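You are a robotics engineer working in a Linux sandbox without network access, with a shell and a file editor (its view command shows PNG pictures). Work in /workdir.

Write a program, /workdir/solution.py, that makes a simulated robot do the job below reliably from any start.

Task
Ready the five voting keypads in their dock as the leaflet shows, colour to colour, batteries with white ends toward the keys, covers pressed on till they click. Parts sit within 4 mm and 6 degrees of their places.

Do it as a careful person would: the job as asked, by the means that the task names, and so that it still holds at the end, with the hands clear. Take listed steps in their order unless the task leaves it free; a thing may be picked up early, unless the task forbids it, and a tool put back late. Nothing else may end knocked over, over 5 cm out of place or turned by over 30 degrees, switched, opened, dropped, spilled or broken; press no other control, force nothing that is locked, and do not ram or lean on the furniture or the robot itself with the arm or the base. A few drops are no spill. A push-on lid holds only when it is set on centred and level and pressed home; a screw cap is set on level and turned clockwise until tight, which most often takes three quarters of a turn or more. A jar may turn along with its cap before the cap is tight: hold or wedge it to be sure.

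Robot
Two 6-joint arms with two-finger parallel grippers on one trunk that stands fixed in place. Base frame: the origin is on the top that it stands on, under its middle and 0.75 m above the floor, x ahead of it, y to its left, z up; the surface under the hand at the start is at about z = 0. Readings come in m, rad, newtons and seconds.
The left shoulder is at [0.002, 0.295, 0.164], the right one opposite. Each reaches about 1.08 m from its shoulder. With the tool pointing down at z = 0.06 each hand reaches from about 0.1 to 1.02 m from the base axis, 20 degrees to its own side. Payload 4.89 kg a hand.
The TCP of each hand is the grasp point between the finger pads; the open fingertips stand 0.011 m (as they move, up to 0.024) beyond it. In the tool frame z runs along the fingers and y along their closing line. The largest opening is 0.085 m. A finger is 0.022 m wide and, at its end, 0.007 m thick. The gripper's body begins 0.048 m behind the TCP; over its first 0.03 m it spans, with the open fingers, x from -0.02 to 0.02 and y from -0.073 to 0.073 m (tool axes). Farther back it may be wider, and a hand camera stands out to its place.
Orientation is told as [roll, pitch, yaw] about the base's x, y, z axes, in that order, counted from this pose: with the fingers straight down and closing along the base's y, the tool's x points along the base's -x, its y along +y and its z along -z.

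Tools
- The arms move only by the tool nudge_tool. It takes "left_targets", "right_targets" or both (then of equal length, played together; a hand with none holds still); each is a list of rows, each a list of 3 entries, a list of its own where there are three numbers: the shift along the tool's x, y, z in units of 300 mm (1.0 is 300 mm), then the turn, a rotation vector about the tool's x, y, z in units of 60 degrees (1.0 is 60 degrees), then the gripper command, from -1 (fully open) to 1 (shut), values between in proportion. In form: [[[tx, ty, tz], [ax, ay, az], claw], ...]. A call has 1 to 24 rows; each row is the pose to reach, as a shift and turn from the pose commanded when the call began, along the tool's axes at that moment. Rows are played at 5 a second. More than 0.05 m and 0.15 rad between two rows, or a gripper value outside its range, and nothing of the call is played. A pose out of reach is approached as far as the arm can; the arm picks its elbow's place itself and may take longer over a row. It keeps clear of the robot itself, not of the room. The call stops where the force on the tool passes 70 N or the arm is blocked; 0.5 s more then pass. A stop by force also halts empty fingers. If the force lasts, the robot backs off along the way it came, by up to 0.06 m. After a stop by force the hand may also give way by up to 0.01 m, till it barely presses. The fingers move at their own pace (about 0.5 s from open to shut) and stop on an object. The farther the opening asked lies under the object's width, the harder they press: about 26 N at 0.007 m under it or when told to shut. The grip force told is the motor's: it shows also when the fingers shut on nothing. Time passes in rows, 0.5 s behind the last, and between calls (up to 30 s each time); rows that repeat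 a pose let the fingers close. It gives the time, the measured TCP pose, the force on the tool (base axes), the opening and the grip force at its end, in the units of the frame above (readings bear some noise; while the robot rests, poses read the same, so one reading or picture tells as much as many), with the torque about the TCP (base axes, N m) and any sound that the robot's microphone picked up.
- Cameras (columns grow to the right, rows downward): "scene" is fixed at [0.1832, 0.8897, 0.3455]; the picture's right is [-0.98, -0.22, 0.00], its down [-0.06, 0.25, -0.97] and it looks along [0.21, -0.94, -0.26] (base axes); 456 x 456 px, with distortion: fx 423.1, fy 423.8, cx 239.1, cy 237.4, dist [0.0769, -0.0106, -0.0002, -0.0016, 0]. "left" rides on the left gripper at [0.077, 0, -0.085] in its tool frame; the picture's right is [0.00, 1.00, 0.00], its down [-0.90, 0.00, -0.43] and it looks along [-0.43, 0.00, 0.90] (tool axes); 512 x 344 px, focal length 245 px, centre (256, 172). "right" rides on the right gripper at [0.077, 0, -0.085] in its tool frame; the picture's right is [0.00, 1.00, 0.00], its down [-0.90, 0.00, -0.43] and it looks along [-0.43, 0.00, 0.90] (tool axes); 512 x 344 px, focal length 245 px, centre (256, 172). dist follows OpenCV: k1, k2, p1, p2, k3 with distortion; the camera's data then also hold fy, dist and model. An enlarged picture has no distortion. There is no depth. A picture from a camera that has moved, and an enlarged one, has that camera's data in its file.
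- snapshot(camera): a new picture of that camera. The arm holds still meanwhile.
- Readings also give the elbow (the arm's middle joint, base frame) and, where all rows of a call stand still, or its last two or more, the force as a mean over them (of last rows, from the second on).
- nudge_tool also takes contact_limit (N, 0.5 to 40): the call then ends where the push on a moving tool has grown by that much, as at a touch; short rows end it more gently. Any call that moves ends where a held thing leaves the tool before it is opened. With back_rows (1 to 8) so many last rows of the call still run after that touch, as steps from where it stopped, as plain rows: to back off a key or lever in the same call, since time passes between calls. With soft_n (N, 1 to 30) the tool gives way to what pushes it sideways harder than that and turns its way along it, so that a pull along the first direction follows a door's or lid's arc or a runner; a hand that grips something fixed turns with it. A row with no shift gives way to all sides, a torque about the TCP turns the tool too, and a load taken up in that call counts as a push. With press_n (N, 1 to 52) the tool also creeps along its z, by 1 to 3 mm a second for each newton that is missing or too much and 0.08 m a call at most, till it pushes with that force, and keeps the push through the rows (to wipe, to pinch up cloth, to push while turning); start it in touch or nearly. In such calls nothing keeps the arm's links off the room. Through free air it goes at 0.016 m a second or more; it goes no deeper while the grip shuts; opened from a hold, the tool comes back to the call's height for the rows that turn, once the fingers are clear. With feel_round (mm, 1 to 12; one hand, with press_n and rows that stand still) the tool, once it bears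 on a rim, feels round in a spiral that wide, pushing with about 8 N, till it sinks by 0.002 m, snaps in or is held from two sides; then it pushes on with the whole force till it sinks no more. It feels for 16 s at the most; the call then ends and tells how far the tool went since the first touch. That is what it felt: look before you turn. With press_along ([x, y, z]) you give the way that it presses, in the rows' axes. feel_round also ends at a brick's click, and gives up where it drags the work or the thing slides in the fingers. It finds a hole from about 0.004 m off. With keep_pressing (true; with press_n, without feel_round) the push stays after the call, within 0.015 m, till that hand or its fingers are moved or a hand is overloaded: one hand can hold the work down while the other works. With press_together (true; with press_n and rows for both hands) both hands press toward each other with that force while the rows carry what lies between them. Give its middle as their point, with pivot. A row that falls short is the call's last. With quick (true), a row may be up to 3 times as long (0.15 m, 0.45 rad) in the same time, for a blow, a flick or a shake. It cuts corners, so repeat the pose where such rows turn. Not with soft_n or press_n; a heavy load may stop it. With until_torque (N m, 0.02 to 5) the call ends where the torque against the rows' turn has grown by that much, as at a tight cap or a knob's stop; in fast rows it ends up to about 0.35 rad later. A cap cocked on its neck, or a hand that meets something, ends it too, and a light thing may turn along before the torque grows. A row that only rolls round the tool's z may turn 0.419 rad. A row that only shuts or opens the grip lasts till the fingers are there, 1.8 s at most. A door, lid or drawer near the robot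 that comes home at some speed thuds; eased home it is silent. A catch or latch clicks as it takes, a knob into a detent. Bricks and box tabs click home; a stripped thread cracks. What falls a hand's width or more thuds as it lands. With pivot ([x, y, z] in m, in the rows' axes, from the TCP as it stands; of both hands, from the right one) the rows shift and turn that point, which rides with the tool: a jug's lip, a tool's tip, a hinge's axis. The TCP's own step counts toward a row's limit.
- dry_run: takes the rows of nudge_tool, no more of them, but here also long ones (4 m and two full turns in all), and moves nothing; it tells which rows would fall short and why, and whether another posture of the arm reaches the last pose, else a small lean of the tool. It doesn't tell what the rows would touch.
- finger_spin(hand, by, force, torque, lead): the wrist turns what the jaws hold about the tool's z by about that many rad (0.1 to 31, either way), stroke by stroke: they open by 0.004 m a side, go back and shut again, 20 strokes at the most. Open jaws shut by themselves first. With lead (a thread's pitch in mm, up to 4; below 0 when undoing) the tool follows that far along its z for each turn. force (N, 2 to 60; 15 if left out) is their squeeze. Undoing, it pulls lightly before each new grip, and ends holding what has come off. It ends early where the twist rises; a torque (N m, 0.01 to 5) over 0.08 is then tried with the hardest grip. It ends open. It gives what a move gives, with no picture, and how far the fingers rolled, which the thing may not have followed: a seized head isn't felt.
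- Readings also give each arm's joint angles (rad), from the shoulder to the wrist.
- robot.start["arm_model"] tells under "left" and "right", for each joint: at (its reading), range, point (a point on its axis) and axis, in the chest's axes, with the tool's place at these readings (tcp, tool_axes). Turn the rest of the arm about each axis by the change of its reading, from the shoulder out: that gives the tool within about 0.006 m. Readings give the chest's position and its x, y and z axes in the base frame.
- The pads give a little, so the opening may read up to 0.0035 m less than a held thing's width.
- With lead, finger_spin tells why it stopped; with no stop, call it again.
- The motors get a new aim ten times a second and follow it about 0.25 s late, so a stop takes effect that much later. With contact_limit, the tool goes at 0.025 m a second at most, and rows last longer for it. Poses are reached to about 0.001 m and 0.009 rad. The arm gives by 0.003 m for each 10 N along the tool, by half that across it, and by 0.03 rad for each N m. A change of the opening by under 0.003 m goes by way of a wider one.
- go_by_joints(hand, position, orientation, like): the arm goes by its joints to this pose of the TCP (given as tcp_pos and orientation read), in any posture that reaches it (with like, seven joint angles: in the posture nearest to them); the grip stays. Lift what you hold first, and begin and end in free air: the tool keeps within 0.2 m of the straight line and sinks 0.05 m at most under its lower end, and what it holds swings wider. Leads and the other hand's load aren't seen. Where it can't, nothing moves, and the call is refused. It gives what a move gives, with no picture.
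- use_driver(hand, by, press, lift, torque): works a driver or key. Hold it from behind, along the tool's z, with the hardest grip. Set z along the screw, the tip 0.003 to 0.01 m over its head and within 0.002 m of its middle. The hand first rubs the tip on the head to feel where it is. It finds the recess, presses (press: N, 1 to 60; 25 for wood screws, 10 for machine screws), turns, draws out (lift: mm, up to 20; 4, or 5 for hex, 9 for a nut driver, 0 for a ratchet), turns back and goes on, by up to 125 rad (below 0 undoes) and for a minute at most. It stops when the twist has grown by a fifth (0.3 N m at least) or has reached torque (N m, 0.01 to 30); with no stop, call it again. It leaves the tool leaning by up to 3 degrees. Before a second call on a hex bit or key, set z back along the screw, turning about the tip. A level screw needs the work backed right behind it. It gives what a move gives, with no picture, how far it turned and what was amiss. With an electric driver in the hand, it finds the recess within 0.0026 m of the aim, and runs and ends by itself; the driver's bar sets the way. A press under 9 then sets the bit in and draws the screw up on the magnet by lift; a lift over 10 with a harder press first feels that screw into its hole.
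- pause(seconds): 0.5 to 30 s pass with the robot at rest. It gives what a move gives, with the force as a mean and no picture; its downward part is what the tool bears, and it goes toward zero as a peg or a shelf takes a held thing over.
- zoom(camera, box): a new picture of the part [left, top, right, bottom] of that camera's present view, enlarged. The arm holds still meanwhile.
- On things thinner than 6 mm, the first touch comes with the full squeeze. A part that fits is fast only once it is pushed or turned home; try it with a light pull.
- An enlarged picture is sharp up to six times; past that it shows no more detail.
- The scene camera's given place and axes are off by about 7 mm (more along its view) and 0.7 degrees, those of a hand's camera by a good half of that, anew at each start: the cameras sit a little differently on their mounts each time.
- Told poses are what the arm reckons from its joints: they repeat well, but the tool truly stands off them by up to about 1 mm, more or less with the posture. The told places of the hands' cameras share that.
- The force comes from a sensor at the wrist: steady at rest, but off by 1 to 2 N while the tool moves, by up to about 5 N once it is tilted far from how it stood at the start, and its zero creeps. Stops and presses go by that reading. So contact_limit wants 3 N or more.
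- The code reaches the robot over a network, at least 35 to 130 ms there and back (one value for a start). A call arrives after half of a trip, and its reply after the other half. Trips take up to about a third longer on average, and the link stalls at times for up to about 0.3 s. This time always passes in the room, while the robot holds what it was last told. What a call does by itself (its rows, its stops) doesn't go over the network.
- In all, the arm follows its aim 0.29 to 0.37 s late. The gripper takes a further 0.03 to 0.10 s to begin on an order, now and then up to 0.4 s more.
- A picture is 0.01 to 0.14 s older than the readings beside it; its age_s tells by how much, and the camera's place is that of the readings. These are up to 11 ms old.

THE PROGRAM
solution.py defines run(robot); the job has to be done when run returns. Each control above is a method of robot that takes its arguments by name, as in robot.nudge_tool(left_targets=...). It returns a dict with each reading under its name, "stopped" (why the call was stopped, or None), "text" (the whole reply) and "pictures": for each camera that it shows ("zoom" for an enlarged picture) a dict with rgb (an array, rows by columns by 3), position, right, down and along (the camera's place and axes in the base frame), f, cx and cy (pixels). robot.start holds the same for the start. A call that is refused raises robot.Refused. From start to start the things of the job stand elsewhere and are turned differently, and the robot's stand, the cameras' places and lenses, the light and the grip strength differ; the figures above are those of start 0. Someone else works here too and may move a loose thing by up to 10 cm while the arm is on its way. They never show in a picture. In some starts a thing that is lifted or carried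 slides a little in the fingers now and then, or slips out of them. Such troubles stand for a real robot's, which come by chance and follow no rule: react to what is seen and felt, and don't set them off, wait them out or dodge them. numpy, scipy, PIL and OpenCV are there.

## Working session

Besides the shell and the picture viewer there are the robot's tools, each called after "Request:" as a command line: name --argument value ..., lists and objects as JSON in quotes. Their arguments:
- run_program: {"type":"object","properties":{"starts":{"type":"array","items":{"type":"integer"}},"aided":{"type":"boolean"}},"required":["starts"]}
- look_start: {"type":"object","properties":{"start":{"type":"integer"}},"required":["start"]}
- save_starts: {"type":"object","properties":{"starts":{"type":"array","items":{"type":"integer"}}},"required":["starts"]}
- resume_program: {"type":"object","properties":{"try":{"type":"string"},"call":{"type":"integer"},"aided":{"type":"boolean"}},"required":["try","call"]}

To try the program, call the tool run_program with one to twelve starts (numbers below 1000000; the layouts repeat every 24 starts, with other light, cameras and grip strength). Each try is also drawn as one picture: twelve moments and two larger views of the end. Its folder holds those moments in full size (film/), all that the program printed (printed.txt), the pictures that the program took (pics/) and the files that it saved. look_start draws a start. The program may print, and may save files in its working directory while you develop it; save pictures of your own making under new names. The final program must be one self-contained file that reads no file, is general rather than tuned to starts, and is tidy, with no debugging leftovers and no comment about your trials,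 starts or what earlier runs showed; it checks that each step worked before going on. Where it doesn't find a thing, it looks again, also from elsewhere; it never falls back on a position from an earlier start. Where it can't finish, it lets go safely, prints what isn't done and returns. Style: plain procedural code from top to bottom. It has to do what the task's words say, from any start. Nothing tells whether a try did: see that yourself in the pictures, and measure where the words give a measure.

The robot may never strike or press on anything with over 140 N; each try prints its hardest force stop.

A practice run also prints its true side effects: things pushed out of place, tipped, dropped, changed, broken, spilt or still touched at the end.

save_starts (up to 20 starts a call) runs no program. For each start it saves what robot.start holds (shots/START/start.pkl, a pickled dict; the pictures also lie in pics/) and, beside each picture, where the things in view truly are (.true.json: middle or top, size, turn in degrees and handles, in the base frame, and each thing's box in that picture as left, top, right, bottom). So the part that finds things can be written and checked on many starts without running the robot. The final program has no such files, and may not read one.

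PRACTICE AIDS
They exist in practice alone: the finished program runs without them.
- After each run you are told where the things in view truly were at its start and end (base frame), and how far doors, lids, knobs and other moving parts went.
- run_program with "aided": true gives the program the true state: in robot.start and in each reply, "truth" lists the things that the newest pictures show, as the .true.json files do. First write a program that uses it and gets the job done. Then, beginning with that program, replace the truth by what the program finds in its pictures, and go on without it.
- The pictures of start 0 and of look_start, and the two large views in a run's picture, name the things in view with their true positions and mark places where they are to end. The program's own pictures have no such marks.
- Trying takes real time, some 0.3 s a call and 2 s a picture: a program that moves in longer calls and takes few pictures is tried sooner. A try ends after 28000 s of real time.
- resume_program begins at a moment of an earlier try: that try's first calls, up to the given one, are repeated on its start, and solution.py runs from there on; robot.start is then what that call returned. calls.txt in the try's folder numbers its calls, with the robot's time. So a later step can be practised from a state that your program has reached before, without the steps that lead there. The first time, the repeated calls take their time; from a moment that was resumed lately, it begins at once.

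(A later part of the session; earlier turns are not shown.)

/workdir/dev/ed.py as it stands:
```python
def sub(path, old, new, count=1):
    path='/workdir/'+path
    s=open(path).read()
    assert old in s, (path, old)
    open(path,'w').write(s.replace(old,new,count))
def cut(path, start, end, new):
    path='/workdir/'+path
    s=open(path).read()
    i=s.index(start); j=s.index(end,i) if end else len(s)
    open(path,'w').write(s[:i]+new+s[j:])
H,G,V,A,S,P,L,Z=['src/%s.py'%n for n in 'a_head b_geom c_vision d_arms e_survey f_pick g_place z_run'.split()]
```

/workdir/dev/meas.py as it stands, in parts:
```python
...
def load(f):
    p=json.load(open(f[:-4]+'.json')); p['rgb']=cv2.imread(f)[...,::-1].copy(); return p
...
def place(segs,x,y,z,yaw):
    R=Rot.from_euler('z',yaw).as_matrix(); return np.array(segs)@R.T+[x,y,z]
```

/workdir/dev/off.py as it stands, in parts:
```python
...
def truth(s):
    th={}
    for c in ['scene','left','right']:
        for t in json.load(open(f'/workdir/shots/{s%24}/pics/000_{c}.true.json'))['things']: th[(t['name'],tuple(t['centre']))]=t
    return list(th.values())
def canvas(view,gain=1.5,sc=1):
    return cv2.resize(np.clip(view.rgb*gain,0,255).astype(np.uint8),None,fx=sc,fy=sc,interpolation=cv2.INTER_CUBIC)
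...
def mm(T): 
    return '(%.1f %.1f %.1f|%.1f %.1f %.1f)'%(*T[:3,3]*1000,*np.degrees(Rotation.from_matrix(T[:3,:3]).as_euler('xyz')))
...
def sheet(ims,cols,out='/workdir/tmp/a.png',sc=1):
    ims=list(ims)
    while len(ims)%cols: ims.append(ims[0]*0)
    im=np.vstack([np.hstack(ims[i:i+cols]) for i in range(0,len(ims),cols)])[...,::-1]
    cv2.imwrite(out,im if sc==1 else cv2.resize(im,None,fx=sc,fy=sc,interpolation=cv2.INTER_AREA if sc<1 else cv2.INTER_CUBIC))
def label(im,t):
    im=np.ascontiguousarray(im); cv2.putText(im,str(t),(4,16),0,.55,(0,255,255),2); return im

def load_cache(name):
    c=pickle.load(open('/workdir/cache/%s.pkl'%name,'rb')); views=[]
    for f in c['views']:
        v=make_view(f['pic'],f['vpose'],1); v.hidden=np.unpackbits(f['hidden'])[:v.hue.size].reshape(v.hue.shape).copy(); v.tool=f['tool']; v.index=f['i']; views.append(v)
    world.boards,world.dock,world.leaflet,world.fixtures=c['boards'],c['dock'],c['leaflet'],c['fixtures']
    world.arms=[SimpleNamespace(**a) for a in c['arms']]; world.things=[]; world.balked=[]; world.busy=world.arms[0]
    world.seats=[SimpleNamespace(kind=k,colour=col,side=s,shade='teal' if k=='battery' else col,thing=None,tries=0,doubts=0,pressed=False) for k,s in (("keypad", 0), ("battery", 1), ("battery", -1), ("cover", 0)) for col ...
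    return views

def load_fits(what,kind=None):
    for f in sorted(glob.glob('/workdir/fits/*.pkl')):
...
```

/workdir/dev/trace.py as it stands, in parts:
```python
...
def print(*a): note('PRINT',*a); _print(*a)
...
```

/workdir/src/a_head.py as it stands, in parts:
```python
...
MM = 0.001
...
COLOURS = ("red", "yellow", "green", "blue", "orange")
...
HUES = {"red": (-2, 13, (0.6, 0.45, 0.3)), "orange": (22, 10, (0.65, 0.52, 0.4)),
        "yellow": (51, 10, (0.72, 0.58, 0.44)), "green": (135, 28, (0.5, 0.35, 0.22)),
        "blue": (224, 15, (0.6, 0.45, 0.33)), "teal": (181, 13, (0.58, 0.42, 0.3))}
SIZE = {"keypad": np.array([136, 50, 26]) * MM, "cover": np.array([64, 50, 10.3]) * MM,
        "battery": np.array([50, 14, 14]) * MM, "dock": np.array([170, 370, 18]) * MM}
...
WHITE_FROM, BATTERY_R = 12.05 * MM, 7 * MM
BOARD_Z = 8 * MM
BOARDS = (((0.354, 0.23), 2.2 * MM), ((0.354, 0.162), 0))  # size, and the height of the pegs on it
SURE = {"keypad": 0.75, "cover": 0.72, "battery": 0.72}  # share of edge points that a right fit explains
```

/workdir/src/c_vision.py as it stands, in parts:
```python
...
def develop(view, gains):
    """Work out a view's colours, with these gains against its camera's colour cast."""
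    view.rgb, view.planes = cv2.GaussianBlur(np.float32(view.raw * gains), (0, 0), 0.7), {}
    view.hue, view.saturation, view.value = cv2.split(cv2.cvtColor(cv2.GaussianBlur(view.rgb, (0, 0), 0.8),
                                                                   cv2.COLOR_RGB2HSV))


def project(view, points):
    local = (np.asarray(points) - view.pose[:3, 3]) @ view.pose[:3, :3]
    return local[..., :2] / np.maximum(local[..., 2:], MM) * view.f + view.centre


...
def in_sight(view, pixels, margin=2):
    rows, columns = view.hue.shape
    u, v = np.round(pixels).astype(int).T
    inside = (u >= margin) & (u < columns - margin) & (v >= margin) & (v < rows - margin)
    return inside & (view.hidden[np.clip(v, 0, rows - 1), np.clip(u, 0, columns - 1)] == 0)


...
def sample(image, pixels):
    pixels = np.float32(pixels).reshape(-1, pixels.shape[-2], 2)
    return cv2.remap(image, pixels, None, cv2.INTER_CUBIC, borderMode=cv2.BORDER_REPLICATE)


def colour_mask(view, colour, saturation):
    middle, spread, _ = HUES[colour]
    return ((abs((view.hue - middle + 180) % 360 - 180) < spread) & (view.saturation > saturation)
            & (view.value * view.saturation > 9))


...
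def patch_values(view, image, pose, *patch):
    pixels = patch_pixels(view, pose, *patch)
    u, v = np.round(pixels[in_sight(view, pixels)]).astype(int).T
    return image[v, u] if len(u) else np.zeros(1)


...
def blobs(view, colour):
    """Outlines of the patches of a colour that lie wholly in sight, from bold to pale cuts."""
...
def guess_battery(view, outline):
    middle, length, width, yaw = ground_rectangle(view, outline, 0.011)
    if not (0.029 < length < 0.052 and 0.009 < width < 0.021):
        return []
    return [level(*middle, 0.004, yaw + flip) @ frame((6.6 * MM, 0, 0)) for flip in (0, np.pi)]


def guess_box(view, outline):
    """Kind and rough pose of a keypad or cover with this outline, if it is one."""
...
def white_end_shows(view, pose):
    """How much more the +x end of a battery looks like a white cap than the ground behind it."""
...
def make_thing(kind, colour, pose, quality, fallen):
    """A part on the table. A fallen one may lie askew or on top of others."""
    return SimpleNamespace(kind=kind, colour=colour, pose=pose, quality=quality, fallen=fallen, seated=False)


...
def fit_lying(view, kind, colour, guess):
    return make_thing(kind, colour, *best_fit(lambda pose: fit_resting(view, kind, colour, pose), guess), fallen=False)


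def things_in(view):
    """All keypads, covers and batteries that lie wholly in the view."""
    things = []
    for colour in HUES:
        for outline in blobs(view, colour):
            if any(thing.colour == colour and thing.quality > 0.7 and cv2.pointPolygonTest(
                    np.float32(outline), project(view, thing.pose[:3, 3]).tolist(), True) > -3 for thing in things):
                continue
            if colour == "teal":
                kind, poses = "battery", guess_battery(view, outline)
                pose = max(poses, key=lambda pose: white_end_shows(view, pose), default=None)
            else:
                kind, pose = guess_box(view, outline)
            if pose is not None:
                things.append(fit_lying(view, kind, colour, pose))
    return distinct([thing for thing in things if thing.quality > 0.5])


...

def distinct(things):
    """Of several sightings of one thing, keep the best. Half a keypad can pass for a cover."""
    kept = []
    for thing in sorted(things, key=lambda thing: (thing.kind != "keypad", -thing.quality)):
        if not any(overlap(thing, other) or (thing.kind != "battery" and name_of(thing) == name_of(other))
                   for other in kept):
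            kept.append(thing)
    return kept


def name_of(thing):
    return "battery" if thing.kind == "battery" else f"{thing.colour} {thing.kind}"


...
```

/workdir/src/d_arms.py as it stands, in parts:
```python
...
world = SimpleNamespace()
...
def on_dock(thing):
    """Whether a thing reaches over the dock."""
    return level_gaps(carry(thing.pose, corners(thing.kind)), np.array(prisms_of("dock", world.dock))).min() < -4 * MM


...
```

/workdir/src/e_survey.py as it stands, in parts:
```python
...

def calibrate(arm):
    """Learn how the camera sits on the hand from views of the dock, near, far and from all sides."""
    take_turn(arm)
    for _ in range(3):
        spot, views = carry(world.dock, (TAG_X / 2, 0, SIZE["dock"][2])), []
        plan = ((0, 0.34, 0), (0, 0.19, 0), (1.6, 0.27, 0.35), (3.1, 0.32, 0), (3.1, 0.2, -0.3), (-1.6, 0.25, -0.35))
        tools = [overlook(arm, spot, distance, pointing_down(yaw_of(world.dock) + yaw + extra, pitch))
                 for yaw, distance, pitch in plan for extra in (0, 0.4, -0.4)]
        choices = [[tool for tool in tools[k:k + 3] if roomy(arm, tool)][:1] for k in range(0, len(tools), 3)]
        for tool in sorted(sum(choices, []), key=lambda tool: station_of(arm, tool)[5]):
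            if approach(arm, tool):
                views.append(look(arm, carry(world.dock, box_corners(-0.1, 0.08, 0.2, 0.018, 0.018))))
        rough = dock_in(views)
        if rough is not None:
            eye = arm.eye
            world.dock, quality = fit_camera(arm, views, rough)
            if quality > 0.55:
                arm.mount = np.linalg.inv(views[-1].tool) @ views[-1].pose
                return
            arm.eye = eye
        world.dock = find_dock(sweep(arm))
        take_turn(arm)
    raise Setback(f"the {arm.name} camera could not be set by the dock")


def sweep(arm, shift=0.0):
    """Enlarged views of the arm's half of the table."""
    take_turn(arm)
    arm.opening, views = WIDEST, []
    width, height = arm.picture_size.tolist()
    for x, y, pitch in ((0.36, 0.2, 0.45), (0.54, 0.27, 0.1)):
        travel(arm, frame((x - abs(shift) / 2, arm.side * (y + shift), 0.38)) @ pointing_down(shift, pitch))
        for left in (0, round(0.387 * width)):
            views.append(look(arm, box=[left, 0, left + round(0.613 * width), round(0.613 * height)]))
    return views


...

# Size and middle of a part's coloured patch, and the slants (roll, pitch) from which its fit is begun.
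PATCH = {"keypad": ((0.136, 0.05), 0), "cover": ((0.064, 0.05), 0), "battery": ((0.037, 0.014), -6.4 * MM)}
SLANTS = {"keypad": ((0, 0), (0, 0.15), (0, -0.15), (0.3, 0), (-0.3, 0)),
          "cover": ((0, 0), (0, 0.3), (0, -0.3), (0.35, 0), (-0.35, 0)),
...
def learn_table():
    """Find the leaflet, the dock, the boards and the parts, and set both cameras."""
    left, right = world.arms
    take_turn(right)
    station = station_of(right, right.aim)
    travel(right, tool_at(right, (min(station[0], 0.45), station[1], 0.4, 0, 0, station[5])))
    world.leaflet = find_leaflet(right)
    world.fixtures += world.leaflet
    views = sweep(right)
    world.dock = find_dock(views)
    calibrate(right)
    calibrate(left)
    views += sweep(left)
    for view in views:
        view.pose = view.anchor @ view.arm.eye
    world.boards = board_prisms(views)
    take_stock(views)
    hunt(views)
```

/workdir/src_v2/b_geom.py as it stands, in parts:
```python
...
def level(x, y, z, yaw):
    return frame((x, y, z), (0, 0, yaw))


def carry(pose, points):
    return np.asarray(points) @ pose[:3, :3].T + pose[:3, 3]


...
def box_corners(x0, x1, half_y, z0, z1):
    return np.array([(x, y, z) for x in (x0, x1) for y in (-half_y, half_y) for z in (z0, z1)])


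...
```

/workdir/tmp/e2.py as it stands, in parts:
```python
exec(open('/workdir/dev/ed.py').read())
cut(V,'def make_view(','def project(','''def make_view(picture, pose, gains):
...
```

```bash
cd /workdir; cat dev/cache.py dev/sum.py dev/rep.py; cat > tmp/v1.py <<'E'
exec(open('/workdir/dev/off.py').read())
ims=[]
for n in ('018_start101','018_start109'):
    vs=load_cache(n)
    for v in vs: ims.append(label(canvas(v,1.3),n[4:]+' %d'%v.index))
print([i.shape for i in ims])
sheet(ims,4,sc=0.8)
E
OMP_NUM_THREADS=1 timeout 100 python3 tmp/v1.py
```

```text
# cache.py RUN... : store the sweep views and the world as at take_stock
exec(open('/workdir/dev/off.py').read()); exec(open('/workdir/dev/rep.py').read())
import os
for d in sys.argv[1:]:
    out='/workdir/cache/'+os.path.basename(d)+'.pkl'
    if os.path.exists(out): continue
    def hook(G,R):
        def ts(views):
            w=G['world']
            pickle.dump(dict(views=[dict(pic=v.pic,vpose=v.pose,hidden=np.packbits(v.hidden),tool=v.tool,i=v.index) for v in views],boards=w.boards,dock=w.dock,leaflet=w.leaflet,fixtures=w.fixtures,
               arms=[{k:v for k,v in vars(a).items()} for a in w.arms]),open(out,'wb')); raise End()
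        G['take_stock']=ts
    replay(d,70,hook)
# sum.py RUN_DIR... : only the unusual lines of the notes
import sys,re
for d in sys.argv[1:]:
    print('=====',d); dry=0; out=[]
    for l in open(d+'/notes.txt'):
        l=l.rstrip()
        if 'DRY' in l: dry+=1; continue
        m=re.search(r' q ([01]\.\d\d)/',l)
        odd=any(k in l for k in ('FORCED','Setback','Gave','SPOTS','FALLEN','SETTLE','SURVEY','FETCH','WIGGLE','NOT LOW','left the tool','Traceback','Error','Not done','ASIDE'))
        if m and float(m[1])<0.72 and 'picked False' not in l: odd=True
        if 'PICK' in l and float(re.search(r'room (-?[\d.]+)',l)[1])<3: odd=True
        if 'stop/sound' in l and 'None snap' not in l and 'as much' not in l: odd=True
        if not odd: continue
        l=re.sub(r' dock \(.*| t=\d+|PRINT |direct ','',l); l=re.sub(r'\s+',' ',l)
        out.append((('(%d dry) '%dry) if dry else '')+l[:150]); dry=0
    print('\n'.join(out[:70]))
# replay a run offline with the solution of that run, recording the best fit_pose call per picture (light records)
import sys,pickle,time
def replay(d,upto=None,hook=None):
    G={}
    exec(open(d+'/solution.py').read().split('# ======== dev only')[0],G)
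    src=open(d+'/solution.py').read()
    if '# forced drops' in src:
        G.update(note=lambda *a:None,mm=mm); exec(src[src.index('# forced drops'):src.index('_print=print')],G)
    R=Replay(d,upto); del R.log[R.upto:]
    best={}
    f=G['fit_pose']
    def g(views,kind,colour,guess,slack,reach=0.003):
        r=f(views,kind,colour,guess,slack,reach); v=views[0]; caller=sys._getframe(1).f_code.co_name
        key=(v.index,kind,colour,tuple(np.round(r[0][:2,3]/0.03)) if caller=='fit_lying' else 0)
        if key not in best or r[1]>best[key]['q'] or caller=='fit_lying':
            best[key]=dict(run=d,i=v.index,pic=v.pic,vpose=v.pose,hidden=np.packbits(v.hidden),tool=v.tool,arm=v.arm.name,kind=kind,colour=colour,guess=guess,pose=r[0],q=r[1],caller=caller)
        return r
    G['fit_pose']=g
    mv=G['make_view']
    def mv2(picture,pose,*a):
        v=mv(picture,pose,*a); v.index=R.i-1; v.pic=picture; return v
    G['make_view']=mv2
    G['print']=lambda *a:None
    if hook: hook(G,R)
    try: G['run'](R)
    except End as e: print('end',e,R.i)
    for f in best.values():
        if f['caller']=='see_load':
            for j in range(f['i'],0,-1):
                n,k,r=R.log[j]
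                if n=='nudge_tool' and 'contact_limit' in k:
                    r=R.log[j+1][2]; f['gp']=frame(r[f['arm']+'_tcp_pos'],Rotation.from_euler('xyz',r[f['arm']+'_orientation']).as_rotvec())@DOWN; break
    return G,list(best.values())
def view_of(f):
    v=make_view(f['pic'],f['vpose'],1); v.hidden=np.unpackbits(f['hidden'])[:v.hue.size].reshape(v.hue.shape).copy(); v.tool=f['tool']; return v
[(344, 512, 3), (344, 512, 3), (344, 512, 3), (344, 512, 3), (344, 512, 3), (344, 512, 3), (344, 512, 3), (344, 512, 3), (344, 512, 3), (344, 512, 3), (344, 512, 3), (344, 512, 3), (344, 512, 3), (344, 512, 3), (344, 512, 3), (344, 512, 3)]
```

View /workdir/tmp/a.png

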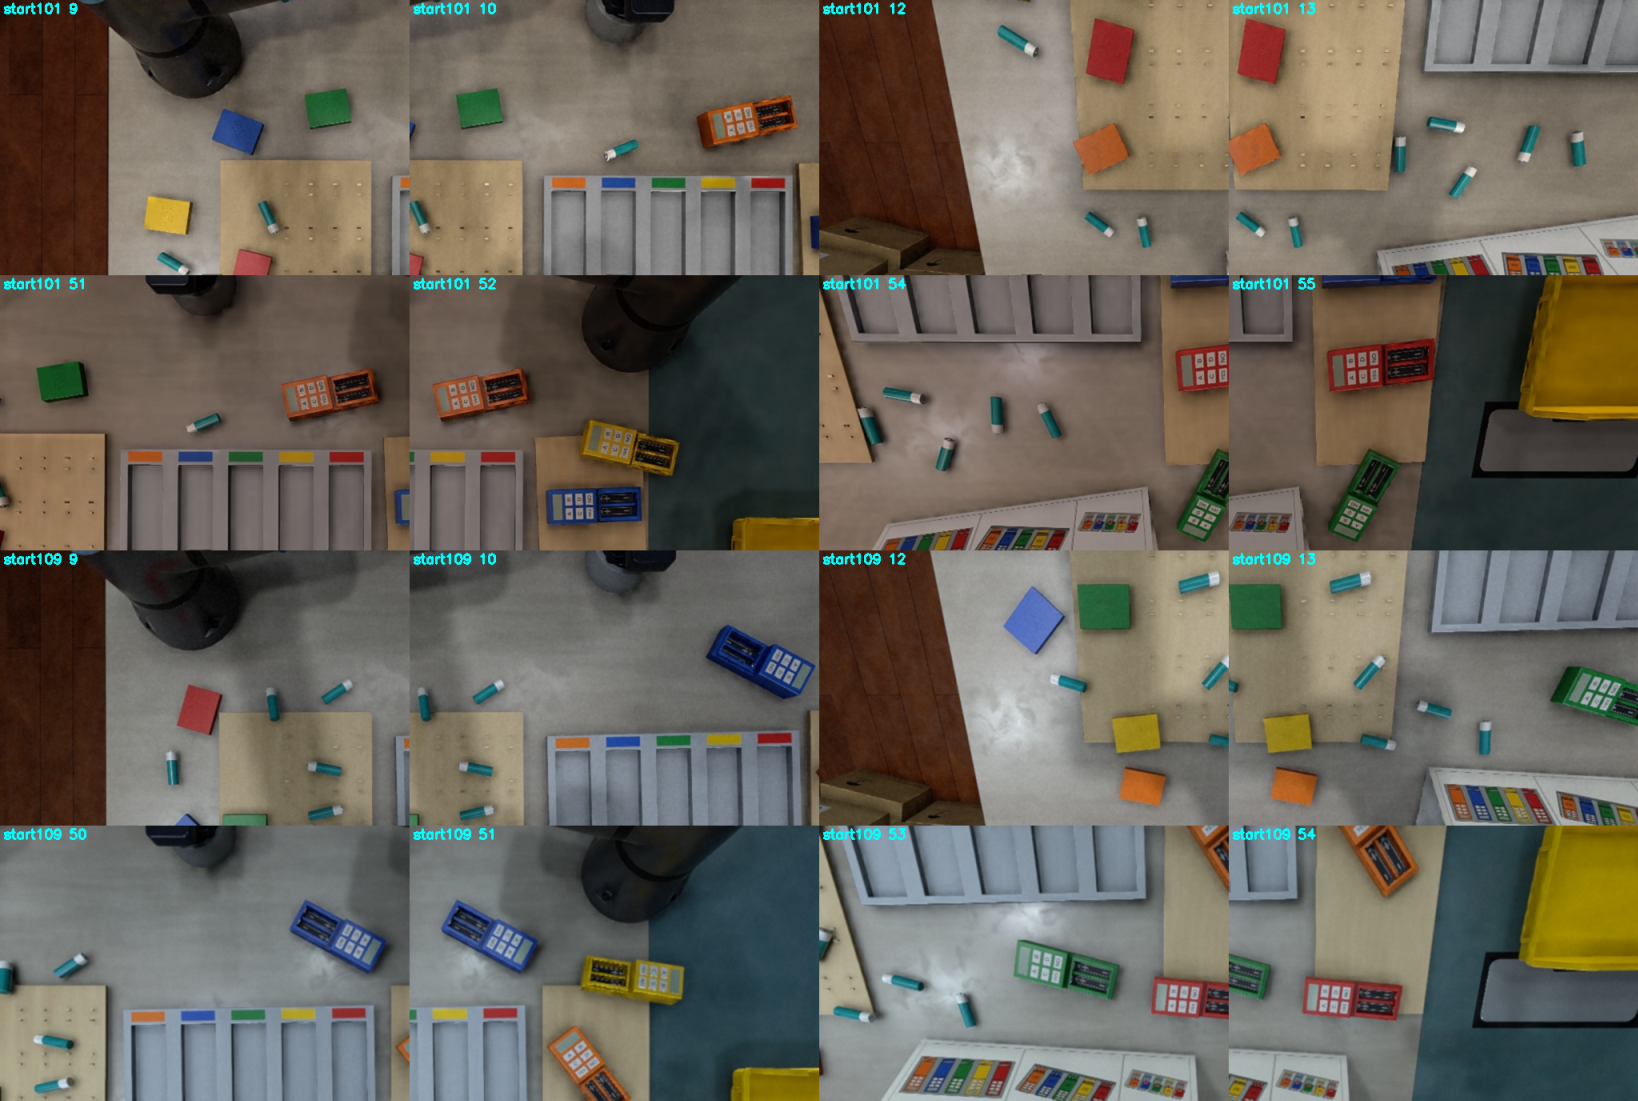

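```bash
cd /workdir; cat > tmp/e1.py <<'E'
exec(open('/workdir/dev/ed.py').read())
sub(H,'''BOARD_Z = 8 * MM
''','''DOCK_GREY = np.array([0.95, 1, 1.05])
BOARD_Z = 8 * MM
''')
sub(S,'''def calibrate(arm):
    """Learn how the camera sits on the hand from views of the dock, near, far and from all sides."""
''','''def colour_gains(views):
    """The gains that give the walls between the dock's bays their true grey."""
    walls = carry(world.dock, [(x, y, SIZE["dock"][2]) for x in np.linspace(-0.06, 0.07, 14)
                               for y in np.array([-111, -37, 37, 111]) * MM])
    greys = []
    for view in views:
        pixels = project(view, walls)
        greys += list(sample(view.raw, pixels)[0][in_sight(view, pixels)])
    grey = np.median(greys, axis=0)
    return DOCK_GREY * grey.mean() / grey


def calibrate(arm):
    """Learn the camera's place on the hand and its colour cast from views of the dock, near, far and all round."""
''')
sub(S,'''                arm.mount = np.linalg.inv(views[-1].tool) @ views[-1].pose
''','''                arm.mount, arm.gains = np.linalg.inv(views[-1].tool) @ views[-1].pose, colour_gains(views)
''')
sub(S,'''        view.pose = view.anchor @ view.arm.eye
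    world.boards''','''        view.pose = view.anchor @ view.arm.eye
        develop(view, view.arm.gains)
    world.boards''')
sub('dev/off.py','''    return views

def load_fits''','''    for half in (views[:len(views)//2],views[len(views)//2:]):
        g=colour_gains(half)
        for v in half: develop(v,g); v.gains=g
    return views

def load_fits''')
E
python3 tmp/e1.py; cat > tmp/h1.py <<'E'
exec(open('/workdir/dev/off.py').read())
import os
from collections import defaultdict
H=defaultdict(list)
for f in sorted(glob.glob('/workdir/cache/*.pkl')):
    n=os.path.basename(f)[:-4]; vs=load_cache(n); s=int(n.split('start')[1])
    print(n,vs[0].gains,vs[-1].gains)
    for t in truth(s):
        if 'cover' in t['name'] or 'keypad' in t['name'] and 'dock' not in t['name'] or 'battery' in t['name']:
            c=np.array(t['centre']); col=[k for k in HUES if k in t['name']]; col=col[0] if col else 'teal'
            for v in vs:
                px=project(v,c+box_corners(-.03,.03,.03,0,0))
                if in_sight(v,px).all():
                    m=np.zeros(v.hue.shape,np.uint8); cv2.fillConvexPoly(m,cv2.convexHull(np.int32(px)),1)
                    sel=(m>0)&(v.saturation>HUES[col][2][1])&(abs((v.hue-HUES[col][0]+180)%360-180)<HUES[col][1]+8)
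                    if sel.sum()>60: H[col,t['name'].split()[-1]].append((np.median((v.hue[sel]+60)%360-60),np.median(v.saturation[sel])))
for k,v in sorted(H.items()):
    v=np.array(v); print(k,len(v),np.percentile(v[:,0],[0,5,50,95,100]),np.percentile(v[:,1],[0,5,50,95,100]))
print(set(t['name'] for t in truth(5)))
E
OMP_NUM_THREADS=1 timeout 300 python3 tmp/h1.py
```

```text
016_start73 [1.024 0.982 0.997] [1.013 0.994 0.994]
016_start86 [0.993 1.003 1.003] [1.004 0.987 1.008]
016_start95 [0.987 1.    1.012] [0.998 0.994 1.007]
017_start74 [0.98  0.995 1.024] [0.978 1.    1.021]
017_start81 [0.997 1.007 0.996] [1.018 0.993 0.991]
017_start86 [0.993 1.003 1.003] [1.008 0.994 0.999]
018_start100 [1.027 1.005 0.972] [0.986 1.011 1.002]
018_start101 [0.953 0.994 1.053] [0.899 1.023 1.087]
018_start102 [0.994 1.018 0.989] [1.005 1.019 0.979]
018_start103 [0.992 1.011 0.997] [0.996 1.022 0.983]
018_start104 [1.003 0.985 1.012] [1.026 0.997 0.981]
018_start107 [1.042 1.025 0.943] [1.044 1.019 0.948]
018_start109 [1.035 1.006 0.965] [1.064 0.999 0.949]
018_start113 [1.031 1.006 0.968] [1.005 1.015 0.982]
018_start116 [0.959 0.991 1.05 ] [1.051 0.973 0.983]
018_start117 [1.019 1.    0.984] [1.018 1.003 0.982]
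018_start96 [1.001 0.997 1.002] [1.013 0.993 0.994]
018_start99 [1.022 0.998 0.982] [0.996 1.004 1.001]
('teal', 'battery') 232 [180.218 181.317 183.049 184.799 185.814] [0.51  0.578 0.69  0.826 0.875]
('teal', 'keypad') 2 [188.771 189.064 191.695 194.326 194.618] [0.441 0.441 0.449 0.457 0.457]
{'battery', 'voting keypad', 'keypad dock', 'battery cover'}
```

```bash
cd /workdir; python3 - <<'E'
import re
s=open('tmp/h1.py').read()
s=s.replace("    print(n,vs[0].gains,vs[-1].gains)\n","")
s=s.replace("col=[k for k in HUES if k in t['name']]; col=col[0] if col else 'teal'","col=[k for k in HUES if k in json.dumps(t)]; col=col[0] if col and t['name']!='battery' else 'teal'")
s=s.replace("print(set(t['name'] for t in truth(5)))","print(truth(5)[:3])")
open('tmp/h1.py','w').write(s)
E
OMP_NUM_THREADS=1 timeout 300 python3 tmp/h1.py
```

```text
('teal', 'battery') 232 [180.218 181.317 183.049 184.799 185.814] [0.51  0.578 0.69  0.826 0.875]
('teal', 'keypad') 2 [188.771 189.064 191.695 194.326 194.618] [0.441 0.441 0.449 0.457 0.457]
[{'name': 'keypad dock', 'centre': [0.34, 0.07, 0.009], 'size': [0.37, 0.17, 0.018], 'yaw': -90.0, 'tilt': 0, 'foot_top_z': [0.0, 0.018], 'box': [445, 0, 512, 69]}, {'name': 'voting keypad', 'centre': [0.454, 0.369, 0.021], 'size': [0.136, 0.05, 0.026], 'yaw': -84.0, 'tilt': 0, 'foot_top_z': [0.008, 0.034]}, {'name': 'voting keypad', 'centre': [0.254, 0.409, 0.021], 'size': [0.136, 0.05, 0.026], 'yaw': -103.0, 'tilt': 0, 'foot_top_z': [0.008, 0.034]}]
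```

```bash
cd /workdir; cat > tmp/h1.py <<'E'
exec(open('/workdir/dev/off.py').read())
import os
from collections import defaultdict
H=defaultdict(list)
for f in sorted(glob.glob('/workdir/cache/*.pkl')):
    n=os.path.basename(f)[:-4]; vs=load_cache(n); s=int(n.split('start')[1])
    for t in truth(s):
        if t['name'] in ('voting keypad','battery cover'):
            c=np.array(t['centre']); T=level(*c,np.radians(t['yaw'])); hx=t['size'][0]/2-.003
            for v in vs:
                px=project(v,carry(T,box_corners(-hx,hx,.022,0,0)))
                if in_sight(v,px).all():
                    m=np.zeros(v.hue.shape,np.uint8); cv2.fillConvexPoly(m,cv2.convexHull(np.int32(px)),1)
                    sel=(m>0)&(v.saturation>np.percentile(v.saturation[m>0],50))
                    h=np.median((v.hue[sel]+60)%360-60); col=min(COLOURS,key=lambda k:abs(HUES[k][0]-h))
                    H[col,t['name'].split()[-1]].append((h,np.median(v.saturation[sel])))
    for v in vs[::3]:
        w=carry(level(*world.boards[0][:2],0.008,world.boards[0][2]),box_corners(-.1,.1,.08,0,0)); px=project(v,w)
        m=np.zeros(v.hue.shape,np.uint8); cv2.fillConvexPoly(m,cv2.convexHull(np.int32(px)),1)
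        if m.sum()>3000: H['wood',''].append((np.median(v.hue[m>0]),np.median(v.saturation[m>0])))
for k,v in sorted(H.items()):
    v=np.array(v); print(k,len(v),np.percentile(v[:,0],[0,5,50,95,100]),np.percentile(v[:,1],[0,5,50,95,100]))
E
OMP_NUM_THREADS=1 timeout 300 python3 tmp/h1.py
```

```text
('blue', 'cover') 1 [219.629 219.629 219.629 219.629 219.629] [0.816 0.816 0.816 0.816 0.816]
('blue', 'keypad') 23 [221.461 221.68  222.901 224.22  224.784] [0.575 0.583 0.758 0.843 0.866]
('green', 'cover') 26 [131.555 133.59  137.431 139.836 141.76 ] [0.371 0.416 0.686 0.767 0.783]
('green', 'keypad') 22 [130.813 134.487 137.211 139.971 140.108] [0.438 0.451 0.553 0.65  0.659]
('orange', 'keypad') 23 [16.981 18.732 22.52  23.284 23.581] [0.533 0.625 0.757 0.893 0.897]
('red', 'cover') 28 [-4.786 -3.104  1.137  2.123  2.145] [0.486 0.504 0.704 0.825 0.833]
('red', 'keypad') 22 [-0.679 -0.343  0.561  1.34   1.586] [0.583 0.596 0.658 0.758 0.778]
('wood', '') 38 [36.715 38.527 39.991 41.683 42.047] [0.253 0.267 0.281 0.298 0.315]
('yellow', 'cover') 27 [46.372 46.533 48.702 49.736 49.793] [0.635 0.674 0.825 0.935 0.942]
('yellow', 'keypad') 30 [46.651 46.905 47.753 48.301 48.965] [0.642 0.645 0.842 0.929 0.946]
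```

```bash
cd /workdir; grep -n -E "yellow keypad|DRY|NO APPR|SURVEY" runs/018_start109/notes.txt | cut -c1-260 | sed -n 1,40p; grep -c . runs/018_start109/notes.txt
```

```text
36:[138] PICK yellow keypad -> ('yellow', 0) right cost 15.6 room 7.0 FETCH  (227.7 411.1 8.2|-11.2 -2.3 79.9) grip (-54.5 0.0 31.7|180.0 22.9 180.0) t=261
37:[144]   DRY right hand would fall short: row 13 (row 13: the arm would meet the robot's body; short by 0.02 m and 0.0 rad; no clear posture reaches the last pose 
38:[145]   NO APPROACH right (194.4 330.3 99.2|-167.7 24.7 -95.4)
40:[145] PICK yellow keypad -> ('yellow', 0) right cost 14.7 room 7.0 FETCH  (227.7 411.1 8.2|-11.2 -2.3 79.9) grip (-54.5 0.0 31.7|180.0 -22.9 -0.0) t=281
41:[147]   DRY right hand would fall short: row 11, 14 (row 11: the arm would meet the robot's body; short by 0.019 m and 0.0 rad; no clear posture reaches the last 
42:[148]   NO APPROACH right (194.4 330.3 99.2|167.7 -24.7 84.6)
44:[148] PICK yellow keypad -> ('yellow', 0) right cost 15.6 room 7.0 FETCH  (227.7 411.1 8.2|-11.2 -2.3 79.9) grip (-56.9 0.0 31.6|180.0 34.4 180.0) t=284
45:[149]   DRY right hand would fall short: row 19 (row 19: the arm would meet the robot's body; short by 0.024 m and 0.0 rad; no clear posture reaches the last pose
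46:[150]   NO APPROACH right (193.1 315.9 91.9|-166.2 35.9 -92.4)
48:[150] PICK yellow keypad -> ('yellow', 0) right cost 15.9 room 7.0 FETCH  (227.7 411.1 8.2|-11.2 -2.3 79.9) grip (-56.9 0.0 31.6|180.0 -34.4 -0.0) t=284
49:[151]   DRY right hand would fall short: row 14 (row 14: the arm would meet the robot's body; short by 0.024 m and 0.0 rad; no clear posture reaches the last pose
50:[152]   NO APPROACH right (193.1 315.9 91.9|166.2 -35.9 87.6)
52:[152] SURVEY 0
71:[207] PICK yellow keypad -> ('yellow', 0) right cost 14.4 room 7.0 FETCH fallen (225.7 411.8 7.0|-10.9 -2.0 79.8) grip (-54.5 0.0 31.7|180.0 22.9 180.0) t=383
72:[209]   DRY right hand would fall short: row 10, 13 (row 10: the arm would meet the robot's body; short by 0.025 m and 0.0 rad; no clear posture reaches the last 
73:[210]   NO APPROACH right (192.8 331.3 98.5|-168.0 24.5 -95.5)
75:[210] PICK yellow keypad -> ('yellow', 0) right cost 14.7 room 7.0 FETCH fallen (225.7 411.8 7.0|-10.9 -2.0 79.8) grip (-54.5 0.0 31.7|180.0 -22.9 -0.0) t=391
76:[212]   DRY right hand would fall short: row 11, 14 (row 11: the arm would meet the robot's body; short by 0.023 m and 0.0 rad; no clear posture reaches the last 
77:[213]   NO APPROACH right (192.8 331.3 98.5|168.0 -24.5 84.5)
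79:[213] PICK yellow keypad -> ('yellow', 0) right cost 15.6 room 7.0 FETCH fallen (225.7 411.8 7.0|-10.9 -2.0 79.8) grip (-56.9 0.0 31.6|180.0 34.4 180.0) t=394
80:[214]   DRY right hand would fall short: row 19 (row 19: the arm would meet the robot's body; short by 0.027 m and 0.0 rad; no clear posture reaches the last pose
81:[215]   NO APPROACH right (191.5 316.9 91.3|-166.5 35.7 -92.6)
83:[215] PICK yellow keypad -> ('yellow', 0) right cost 15.9 room 7.0 FETCH fallen (225.7 411.8 7.0|-10.9 -2.0 79.8) grip (-56.9 0.0 31.6|180.0 -34.4 -0.0) t=394
84:[216]   DRY right hand would fall short: row 14 (row 14: the arm would meet the robot's body; short by 0.027 m and 0.0 rad; no clear posture reaches the last pose
85:[217]   NO APPROACH right (191.5 316.9 91.3|166.5 -35.7 87.4)
87:[217] SURVEY -0.12
110:[277] PICK yellow keypad -> ('yellow', 0) right cost 15.6 room 7.0 FETCH fallen (225.8 411.8 6.9|-10.9 -2.0 79.9) grip (-54.5 0.0 31.7|180.0 22.9 180.0) t=510
111:[284]   DRY right hand would fall short: row 10, 13 (row 10: the arm would meet the robot's body; short by 0.02 m and 0.0 rad; no clear posture reaches the last p
112:[285]   NO APPROACH right (193.0 331.2 98.3|-168.0 24.5 -95.4)
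114:[285] PICK yellow keypad -> ('yellow', 0) right cost 14.7 room 7.0 FETCH fallen (225.8 411.8 6.9|-10.9 -2.0 79.9) grip (-54.5 0.0 31.7|180.0 -22.9 -0.0) t=532
115:[287]   DRY right hand would fall short: row 11, 14 (row 11: the arm would meet the robot's body; short by 0.02 m and 0.0 rad; no clear posture reaches the last p
116:[288]   NO APPROACH right (193.0 331.2 98.3|168.0 -24.5 84.6)
118:[288] PICK yellow keypad -> ('yellow', 0) right cost 15.6 room 7.0 FETCH fallen (225.8 411.8 6.9|-10.9 -2.0 79.9) grip (-56.9 0.0 31.6|180.0 34.4 180.0) t=535
119:[289]   DRY right hand would fall short: row 18 (row 18: the arm would meet the robot's body; short by 0.024 m and 0.0 rad; no clear posture reaches the last pose
120:[290]   NO APPROACH right (191.7 316.8 91.2|-166.5 35.7 -92.5)
122:[290] PICK yellow keypad -> ('yellow', 0) right cost 15.9 room 7.0 FETCH fallen (225.8 411.8 6.9|-10.9 -2.0 79.9) grip (-56.9 0.0 31.6|180.0 -34.4 -0.0) t=535
123:[291]   DRY right hand would fall short: row 14 (row 14: the arm would meet the robot's body; short by 0.024 m and 0.0 rad; no clear posture reaches the last pose
124:[292]   NO APPROACH right (191.7 316.8 91.2|166.5 -35.7 87.5)
126:[292] SURVEY 0.12
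238:[551]   DRY left hand would fall short: row 13 (row 13: the arm would meet the robot's body; short by 0.015 m and 0.0 rad; no clear posture reaches the last pose 
261
```

```bash
cd /workdir; cat > tmp/e2.py <<'E'
exec(open('/workdir/dev/ed.py').read())
cut(H,'HUES = ','SIZE = ','''HUES = {"red": (-2, 12, (0.6, 0.45, 0.3)), "orange": (22, 11, (0.65, 0.52, 0.4)),
        "yellow": (48, 11, (0.72, 0.58, 0.44)), "green": (136, 26, (0.5, 0.35, 0.22)),
        "blue": (223, 15, (0.6, 0.45, 0.33)), "teal": (182, 12, (0.58, 0.42, 0.3))}
''')
sub(H,'''BOARDS = (((0.354, 0.23), 2.2 * MM), ((0.354, 0.162), 0))  # size, and the height of the pegs on it
''','''BOARDS = (((0.354, 0.23), 2.2 * MM), ((0.354, 0.162), 0))  # size, and the height of the pegs on it
PATCH = {"keypad": ((0.136, 0.05), 0), "cover": ((0.064, 0.05), 0),  # size and middle of the coloured part
         "battery": ((0.037, 0.014), -6.4 * MM)}
''')
cut(S,'# Size and middle of a part','SLANTS = ','# The slants (roll, pitch) from which the fit of a part is begun.\n')
cut(V,'def things_in(view):','def distinct(things):','''def plausible(view, kind, colour, pose):
    """Whether a fitted part is coloured where it should be, and a battery white at the right end."""
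    (length, width), middle = PATCH[kind]
    x0, x1 = (-0.066, -0.003) if kind == "keypad" else (middle - 0.42 * length, middle + 0.42 * length)
    coloured = colour_mask(view, colour, 0.8 * HUES[colour][2][2])
    filled = patch_values(view, coloured, pose, x0, x1, -0.35 * width, 0.35 * width, 0.75 * SIZE[kind][2]).mean()
    return filled > (0.25 if kind == "keypad" else 0.8) and (kind != "battery" or white_end_shows(view, pose) > 0)


def things_in(view):
    """All keypads, covers and batteries that lie wholly in the view."""
    things = []
    for colour in HUES:
        for outline in blobs(view, colour):
            if colour == "teal":
                kind, poses = "battery", guess_battery(view, outline)
                pose = max(poses, key=lambda pose: white_end_shows(view, pose), default=None)
            else:
                kind, pose = guess_box(view, outline)
            if pose is None or any(thing.kind == kind and thing.quality > 0.8 and
                                   overlap(thing, make_thing(kind, colour, pose, 0, False)) for thing in things):
                continue
            thing = fit_lying(view, kind, colour, pose)
            if thing.quality > 0.5 and plausible(view, kind, colour, thing.pose):
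                things.append(thing)
    return distinct(things)


def overlap(a, b):
    """Whether two sightings of one colour take up the same place."""
    middles = [carry(thing.pose, (PATCH[thing.kind][1], 0, SIZE[thing.kind][2] / 2)) for thing in (a, b)]
    return a.colour == b.colour and np.linalg.norm(middles[0] - middles[1]) < (0.0115 if a.kind == "battery" else 0.05)


''')
sub(S,'''    for x, y, pitch in ((0.36, 0.2, 0.45), (0.54, 0.27, 0.1)):''','''    for x, y, pitch in ((0.36, 0.2, 0.45), (0.45, 0.24, 0.27), (0.54, 0.27, 0.1)):''')
E
python3 tmp/e2.py; cat > tmp/s1.py <<'E'
exec(open('/workdir/dev/off.py').read())
import os,re
def true_start(n):
    return pickle.load(open('/workdir/tmp/true_%d.pkl'%(int(n.split('start')[1])%24),'rb'))
_pl=plausible
def plausible(view,kind,colour,pose):
    r=_pl(view,kind,colour,pose)
    if not r: print('   implausible',view.index,kind,colour,mm(pose),'white %.2f'%white_end_shows(view,pose) if kind=='battery' else '')
    return r
for f in sorted(glob.glob('/workdir/cache/*.pkl'))[int(sys.argv[1])::2]:
    n=os.path.basename(f)[:-4]; t=time.time(); vs=load_cache(n)
    al=[th for v in vs for th in things_in(v) if not on_dock(th)]; d=distinct(al)
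    from collections import Counter
    print(n,dict(Counter(x.kind for x in d)),'minq %.2f'%min(x.quality for x in d),'%.0fs'%(time.time()-t),flush=True)
    for x in d:
        if x.quality<0.7: print('     low',name_of(x),mm(x.pose),'%.2f'%x.quality)
E
(OMP_NUM_THREADS=1 timeout 550 python3 tmp/s1.py 0 > tmp/o0.txt 2>&1 & OMP_NUM_THREADS=1 timeout 550 python3 tmp/s1.py 1 > tmp/o1.txt 2>&1; wait); cat tmp/o0.txt tmp/o1.txt
```

```text
016_start73 {'keypad': 5, 'cover': 5, 'battery': 10} minq 0.90 11s
016_start95 {'keypad': 5, 'cover': 5, 'battery': 10} minq 0.75 7s
017_start81 {'keypad': 5, 'cover': 5, 'battery': 10} minq 0.75 4s
018_start100 {'keypad': 5, 'cover': 5, 'battery': 10} minq 0.67 11s
     low battery (650.7 -301.4 -0.0|0.0 -0.0 57.0) 0.67
018_start102 {'keypad': 5, 'battery': 10, 'cover': 5} minq 0.67 7s
     low blue cover (133.0 -15.2 -0.6|0.0 0.1 179.9) 0.67
018_start104 {'keypad': 5, 'cover': 5, 'battery': 10} minq 0.57 12s
     low battery (600.4 -492.9 -0.0|-0.0 -0.0 5.4) 0.57
   implausible 54 cover red (566.0 374.0 7.1|-3.8 11.3 82.5) 
018_start109 {'keypad': 4, 'battery': 10, 'cover': 5} minq 0.75 6s
   implausible 12 battery teal (376.8 -344.9 8.0|-0.0 0.0 12.9) white -1.62
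   implausible 12 battery teal (376.8 -344.9 8.0|-0.0 0.0 12.8) white -1.63
   implausible 12 battery teal (376.8 -344.9 8.0|0.0 0.0 12.9) white -1.62
   implausible 13 battery teal (376.8 -344.8 8.0|-0.0 -0.0 13.1) white -1.40
   implausible 13 battery teal (376.8 -344.8 8.0|0.0 -0.0 13.1) white -1.40
018_start116 {'keypad': 5, 'cover': 5, 'battery': 10} minq 0.75 10s
018_start96 {'keypad': 5, 'cover': 5, 'battery': 10} minq 0.52 4s
     low green cover (645.5 -387.4 -0.5|0.0 0.1 10.5) 0.52
016_start86 {'keypad': 5, 'battery': 10, 'cover': 4} minq 0.78 9s
017_start74 {'keypad': 5, 'cover': 5, 'battery': 10} minq 0.71 10s
017_start86 {'keypad': 5, 'battery': 10, 'cover': 4} minq 0.80 10s
018_start101 {'keypad': 5, 'cover': 5, 'battery': 10} minq 0.75 5s
   implausible 54 cover blue (540.6 144.6 0.1|0.0 0.0 64.2) 
018_start103 {'keypad': 5, 'cover': 5, 'battery': 10} minq 0.73 15s
018_start107 {'keypad': 5, 'cover': 5, 'battery': 10} minq 0.75 6s
018_start113 {'keypad': 5, 'cover': 5, 'battery': 10} minq 0.75 7s
   implausible 13 battery teal (379.1 -138.4 -0.0|-0.0 0.0 18.3) white -2.39
   implausible 13 battery teal (379.1 -138.3 -0.0|-0.0 0.0 18.5) white -2.37
   implausible 50 battery teal (381.5 -138.8 -0.0|0.0 0.0 15.3) white -1.31
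018_start117 {'keypad': 5, 'cover': 5, 'battery': 10} minq 0.57 24s
     low battery (401.5 -177.3 -0.0|0.0 -0.0 177.8) 0.57
018_start99 {'keypad': 5, 'cover': 5, 'battery': 10} minq 0.75 7s
```

```bash
cd /workdir; grep -E "STOCK|SPOTS|FALLEN" runs/017_start86/notes.txt | cut -c1-200; grep -n -E "orange cover|SURVEY|STOCK|REVIEW" runs/018_start117/notes.txt | cut -c1-220; cat > tmp/v2.py <<'E'
exec(open('/workdir/dev/off.py').read())
ims=[]
for n,ks in (('017_start86',(0,1,2,3)),('018_start117',(0,1,2,3))):
    vs=load_cache(n)
    for k in ks: ims.append(label(canvas(vs[k],1.3),n[4:]+' %d'%vs[k].index))
sheet(ims,4,sc=0.8)
E
OMP_NUM_THREADS=1 timeout 100 python3 tmp/v2.py
```

```text
[57] STOCK missing [('cover', 'green')] dock (274.3 84.3 -1.0|-0.1 0.3 -120.8)
[57]  SPOTS cover green [[ 371.52 -475.47   20.  ]]
[61]  FALLEN cover green ('(372.3 -481.8 -0.4|0.0 0.8 74.7)', '1.00') q 1.00/30
[89]  SPOTS keypad green [[260.46  58.75  20.  ]]
[93]  FALLEN keypad green ('(262.8 65.5 13.2|-0.2 -4.5 -120.2)', '0.98') q 0.98/60
[109]  SPOTS keypad green [[265.91  69.44  20.  ]]
[113]  FALLEN keypad green ('(263.1 66.3 13.1|-0.0 -4.4 -120.8)', '1.00') q 1.00/60
[204]  SPOTS battery teal [[465.94 -61.63  20.  ]]
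[208]  FALLEN battery teal ('(471.3 -65.4 -0.0|-0.3 -1.1 -34.4)', '0.98') q 1.00/60
[224]  SPOTS battery teal [[387.44  -7.76  20.  ]]
[228]  FALLEN battery teal ('(382.6 -15.0 34.2|-0.0 -1.5 -125.2)', '0.98') q 0.98/60
[297]  SPOTS battery teal [[348.81  78.57  20.  ]]
[301]  FALLEN battery teal ('(344.3 73.2 21.7|0.6 -17.0 -124.1)', '0.77') q 0.77/60
[310]  SPOTS battery teal [[348.98  80.54  20.  ]]
[314]  FALLEN battery teal ('(344.9 74.1 17.0|-0.1 -4.1 -122.4)', '0.83') q 0.83/60
[360]  SPOTS battery teal [[277.34 109.93  20.  ]]
[364]  FALLEN battery teal ('(269.4 104.9 26.7|0.3 -10.4 -160.0)', '0.77') q 0.77/60
[419]  SPOTS battery teal [[187.22 473.81  20.  ]]
[433]  FALLEN battery teal None q 0.08/60
[436]  SPOTS battery teal []
[506]  SPOTS battery teal [[238.69 566.98  20.  ]
[518]  FALLEN battery teal None q 0.16/60
[522]  FALLEN battery teal None q 0.02/60
[527]  FALLEN battery teal ('(328.6 66.7 30.1|-1.3 -11.1 -129.4)', '0.83') q 0.85/60
[566]  SPOTS cover orange [[174.11  92.94  20.  ]]
[572]  FALLEN cover orange ('(170.6 97.7 34.3|-0.8 0.9 -91.4)', '0.84') q 0.86/30
[588]  SPOTS cover orange [[138.51 117.61  20.  ]]
[594]  FALLEN cover orange ('(139.2 122.3 34.9|0.2 -0.8 66.2)', '0.85') q 0.88/30
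[614]  SPOTS cover orange [[130.44 126.8   20.  ]]
[620]  FALLEN cover orange ('(131.3 130.5 34.2|0.3 -1.2 75.5)', '0.70') q 0.70/30
4:[52] STOCK missing [] dock (305.0 56.1 -1.1|-0.2 0.3 -89.3)
130:[311] REVIEW missing [('battery', 'teal')] dock (305.1 55.6 -0.6|-0.4 0.2 -89.2)
137:[326] REVIEW missing [('battery', 'teal')] dock (305.1 55.6 -0.6|-0.4 0.2 -89.2)
143:[341] REVIEW missing [('battery', 'teal')] dock (305.1 55.6 -0.6|-0.4 0.2 -89.2)
163:[377] REVIEW missing [('battery', 'teal')] dock (305.1 55.6 -0.6|-0.4 0.2 -89.2)
216:[505] SURVEY 0
217:[523] REVIEW missing [('cover', 'orange')] dock (305.1 55.6 -0.6|-0.4 0.2 -89.2)
227:[538] PICK orange cover -> ('orange', 0) right cost 0.4 room 7.0 direct fallen (515.0 -445.2 9.0|-0.2 -2.8 -33.2) grip (0.0 0.0 25.2|180.0 0.0 180.0) t=917
```

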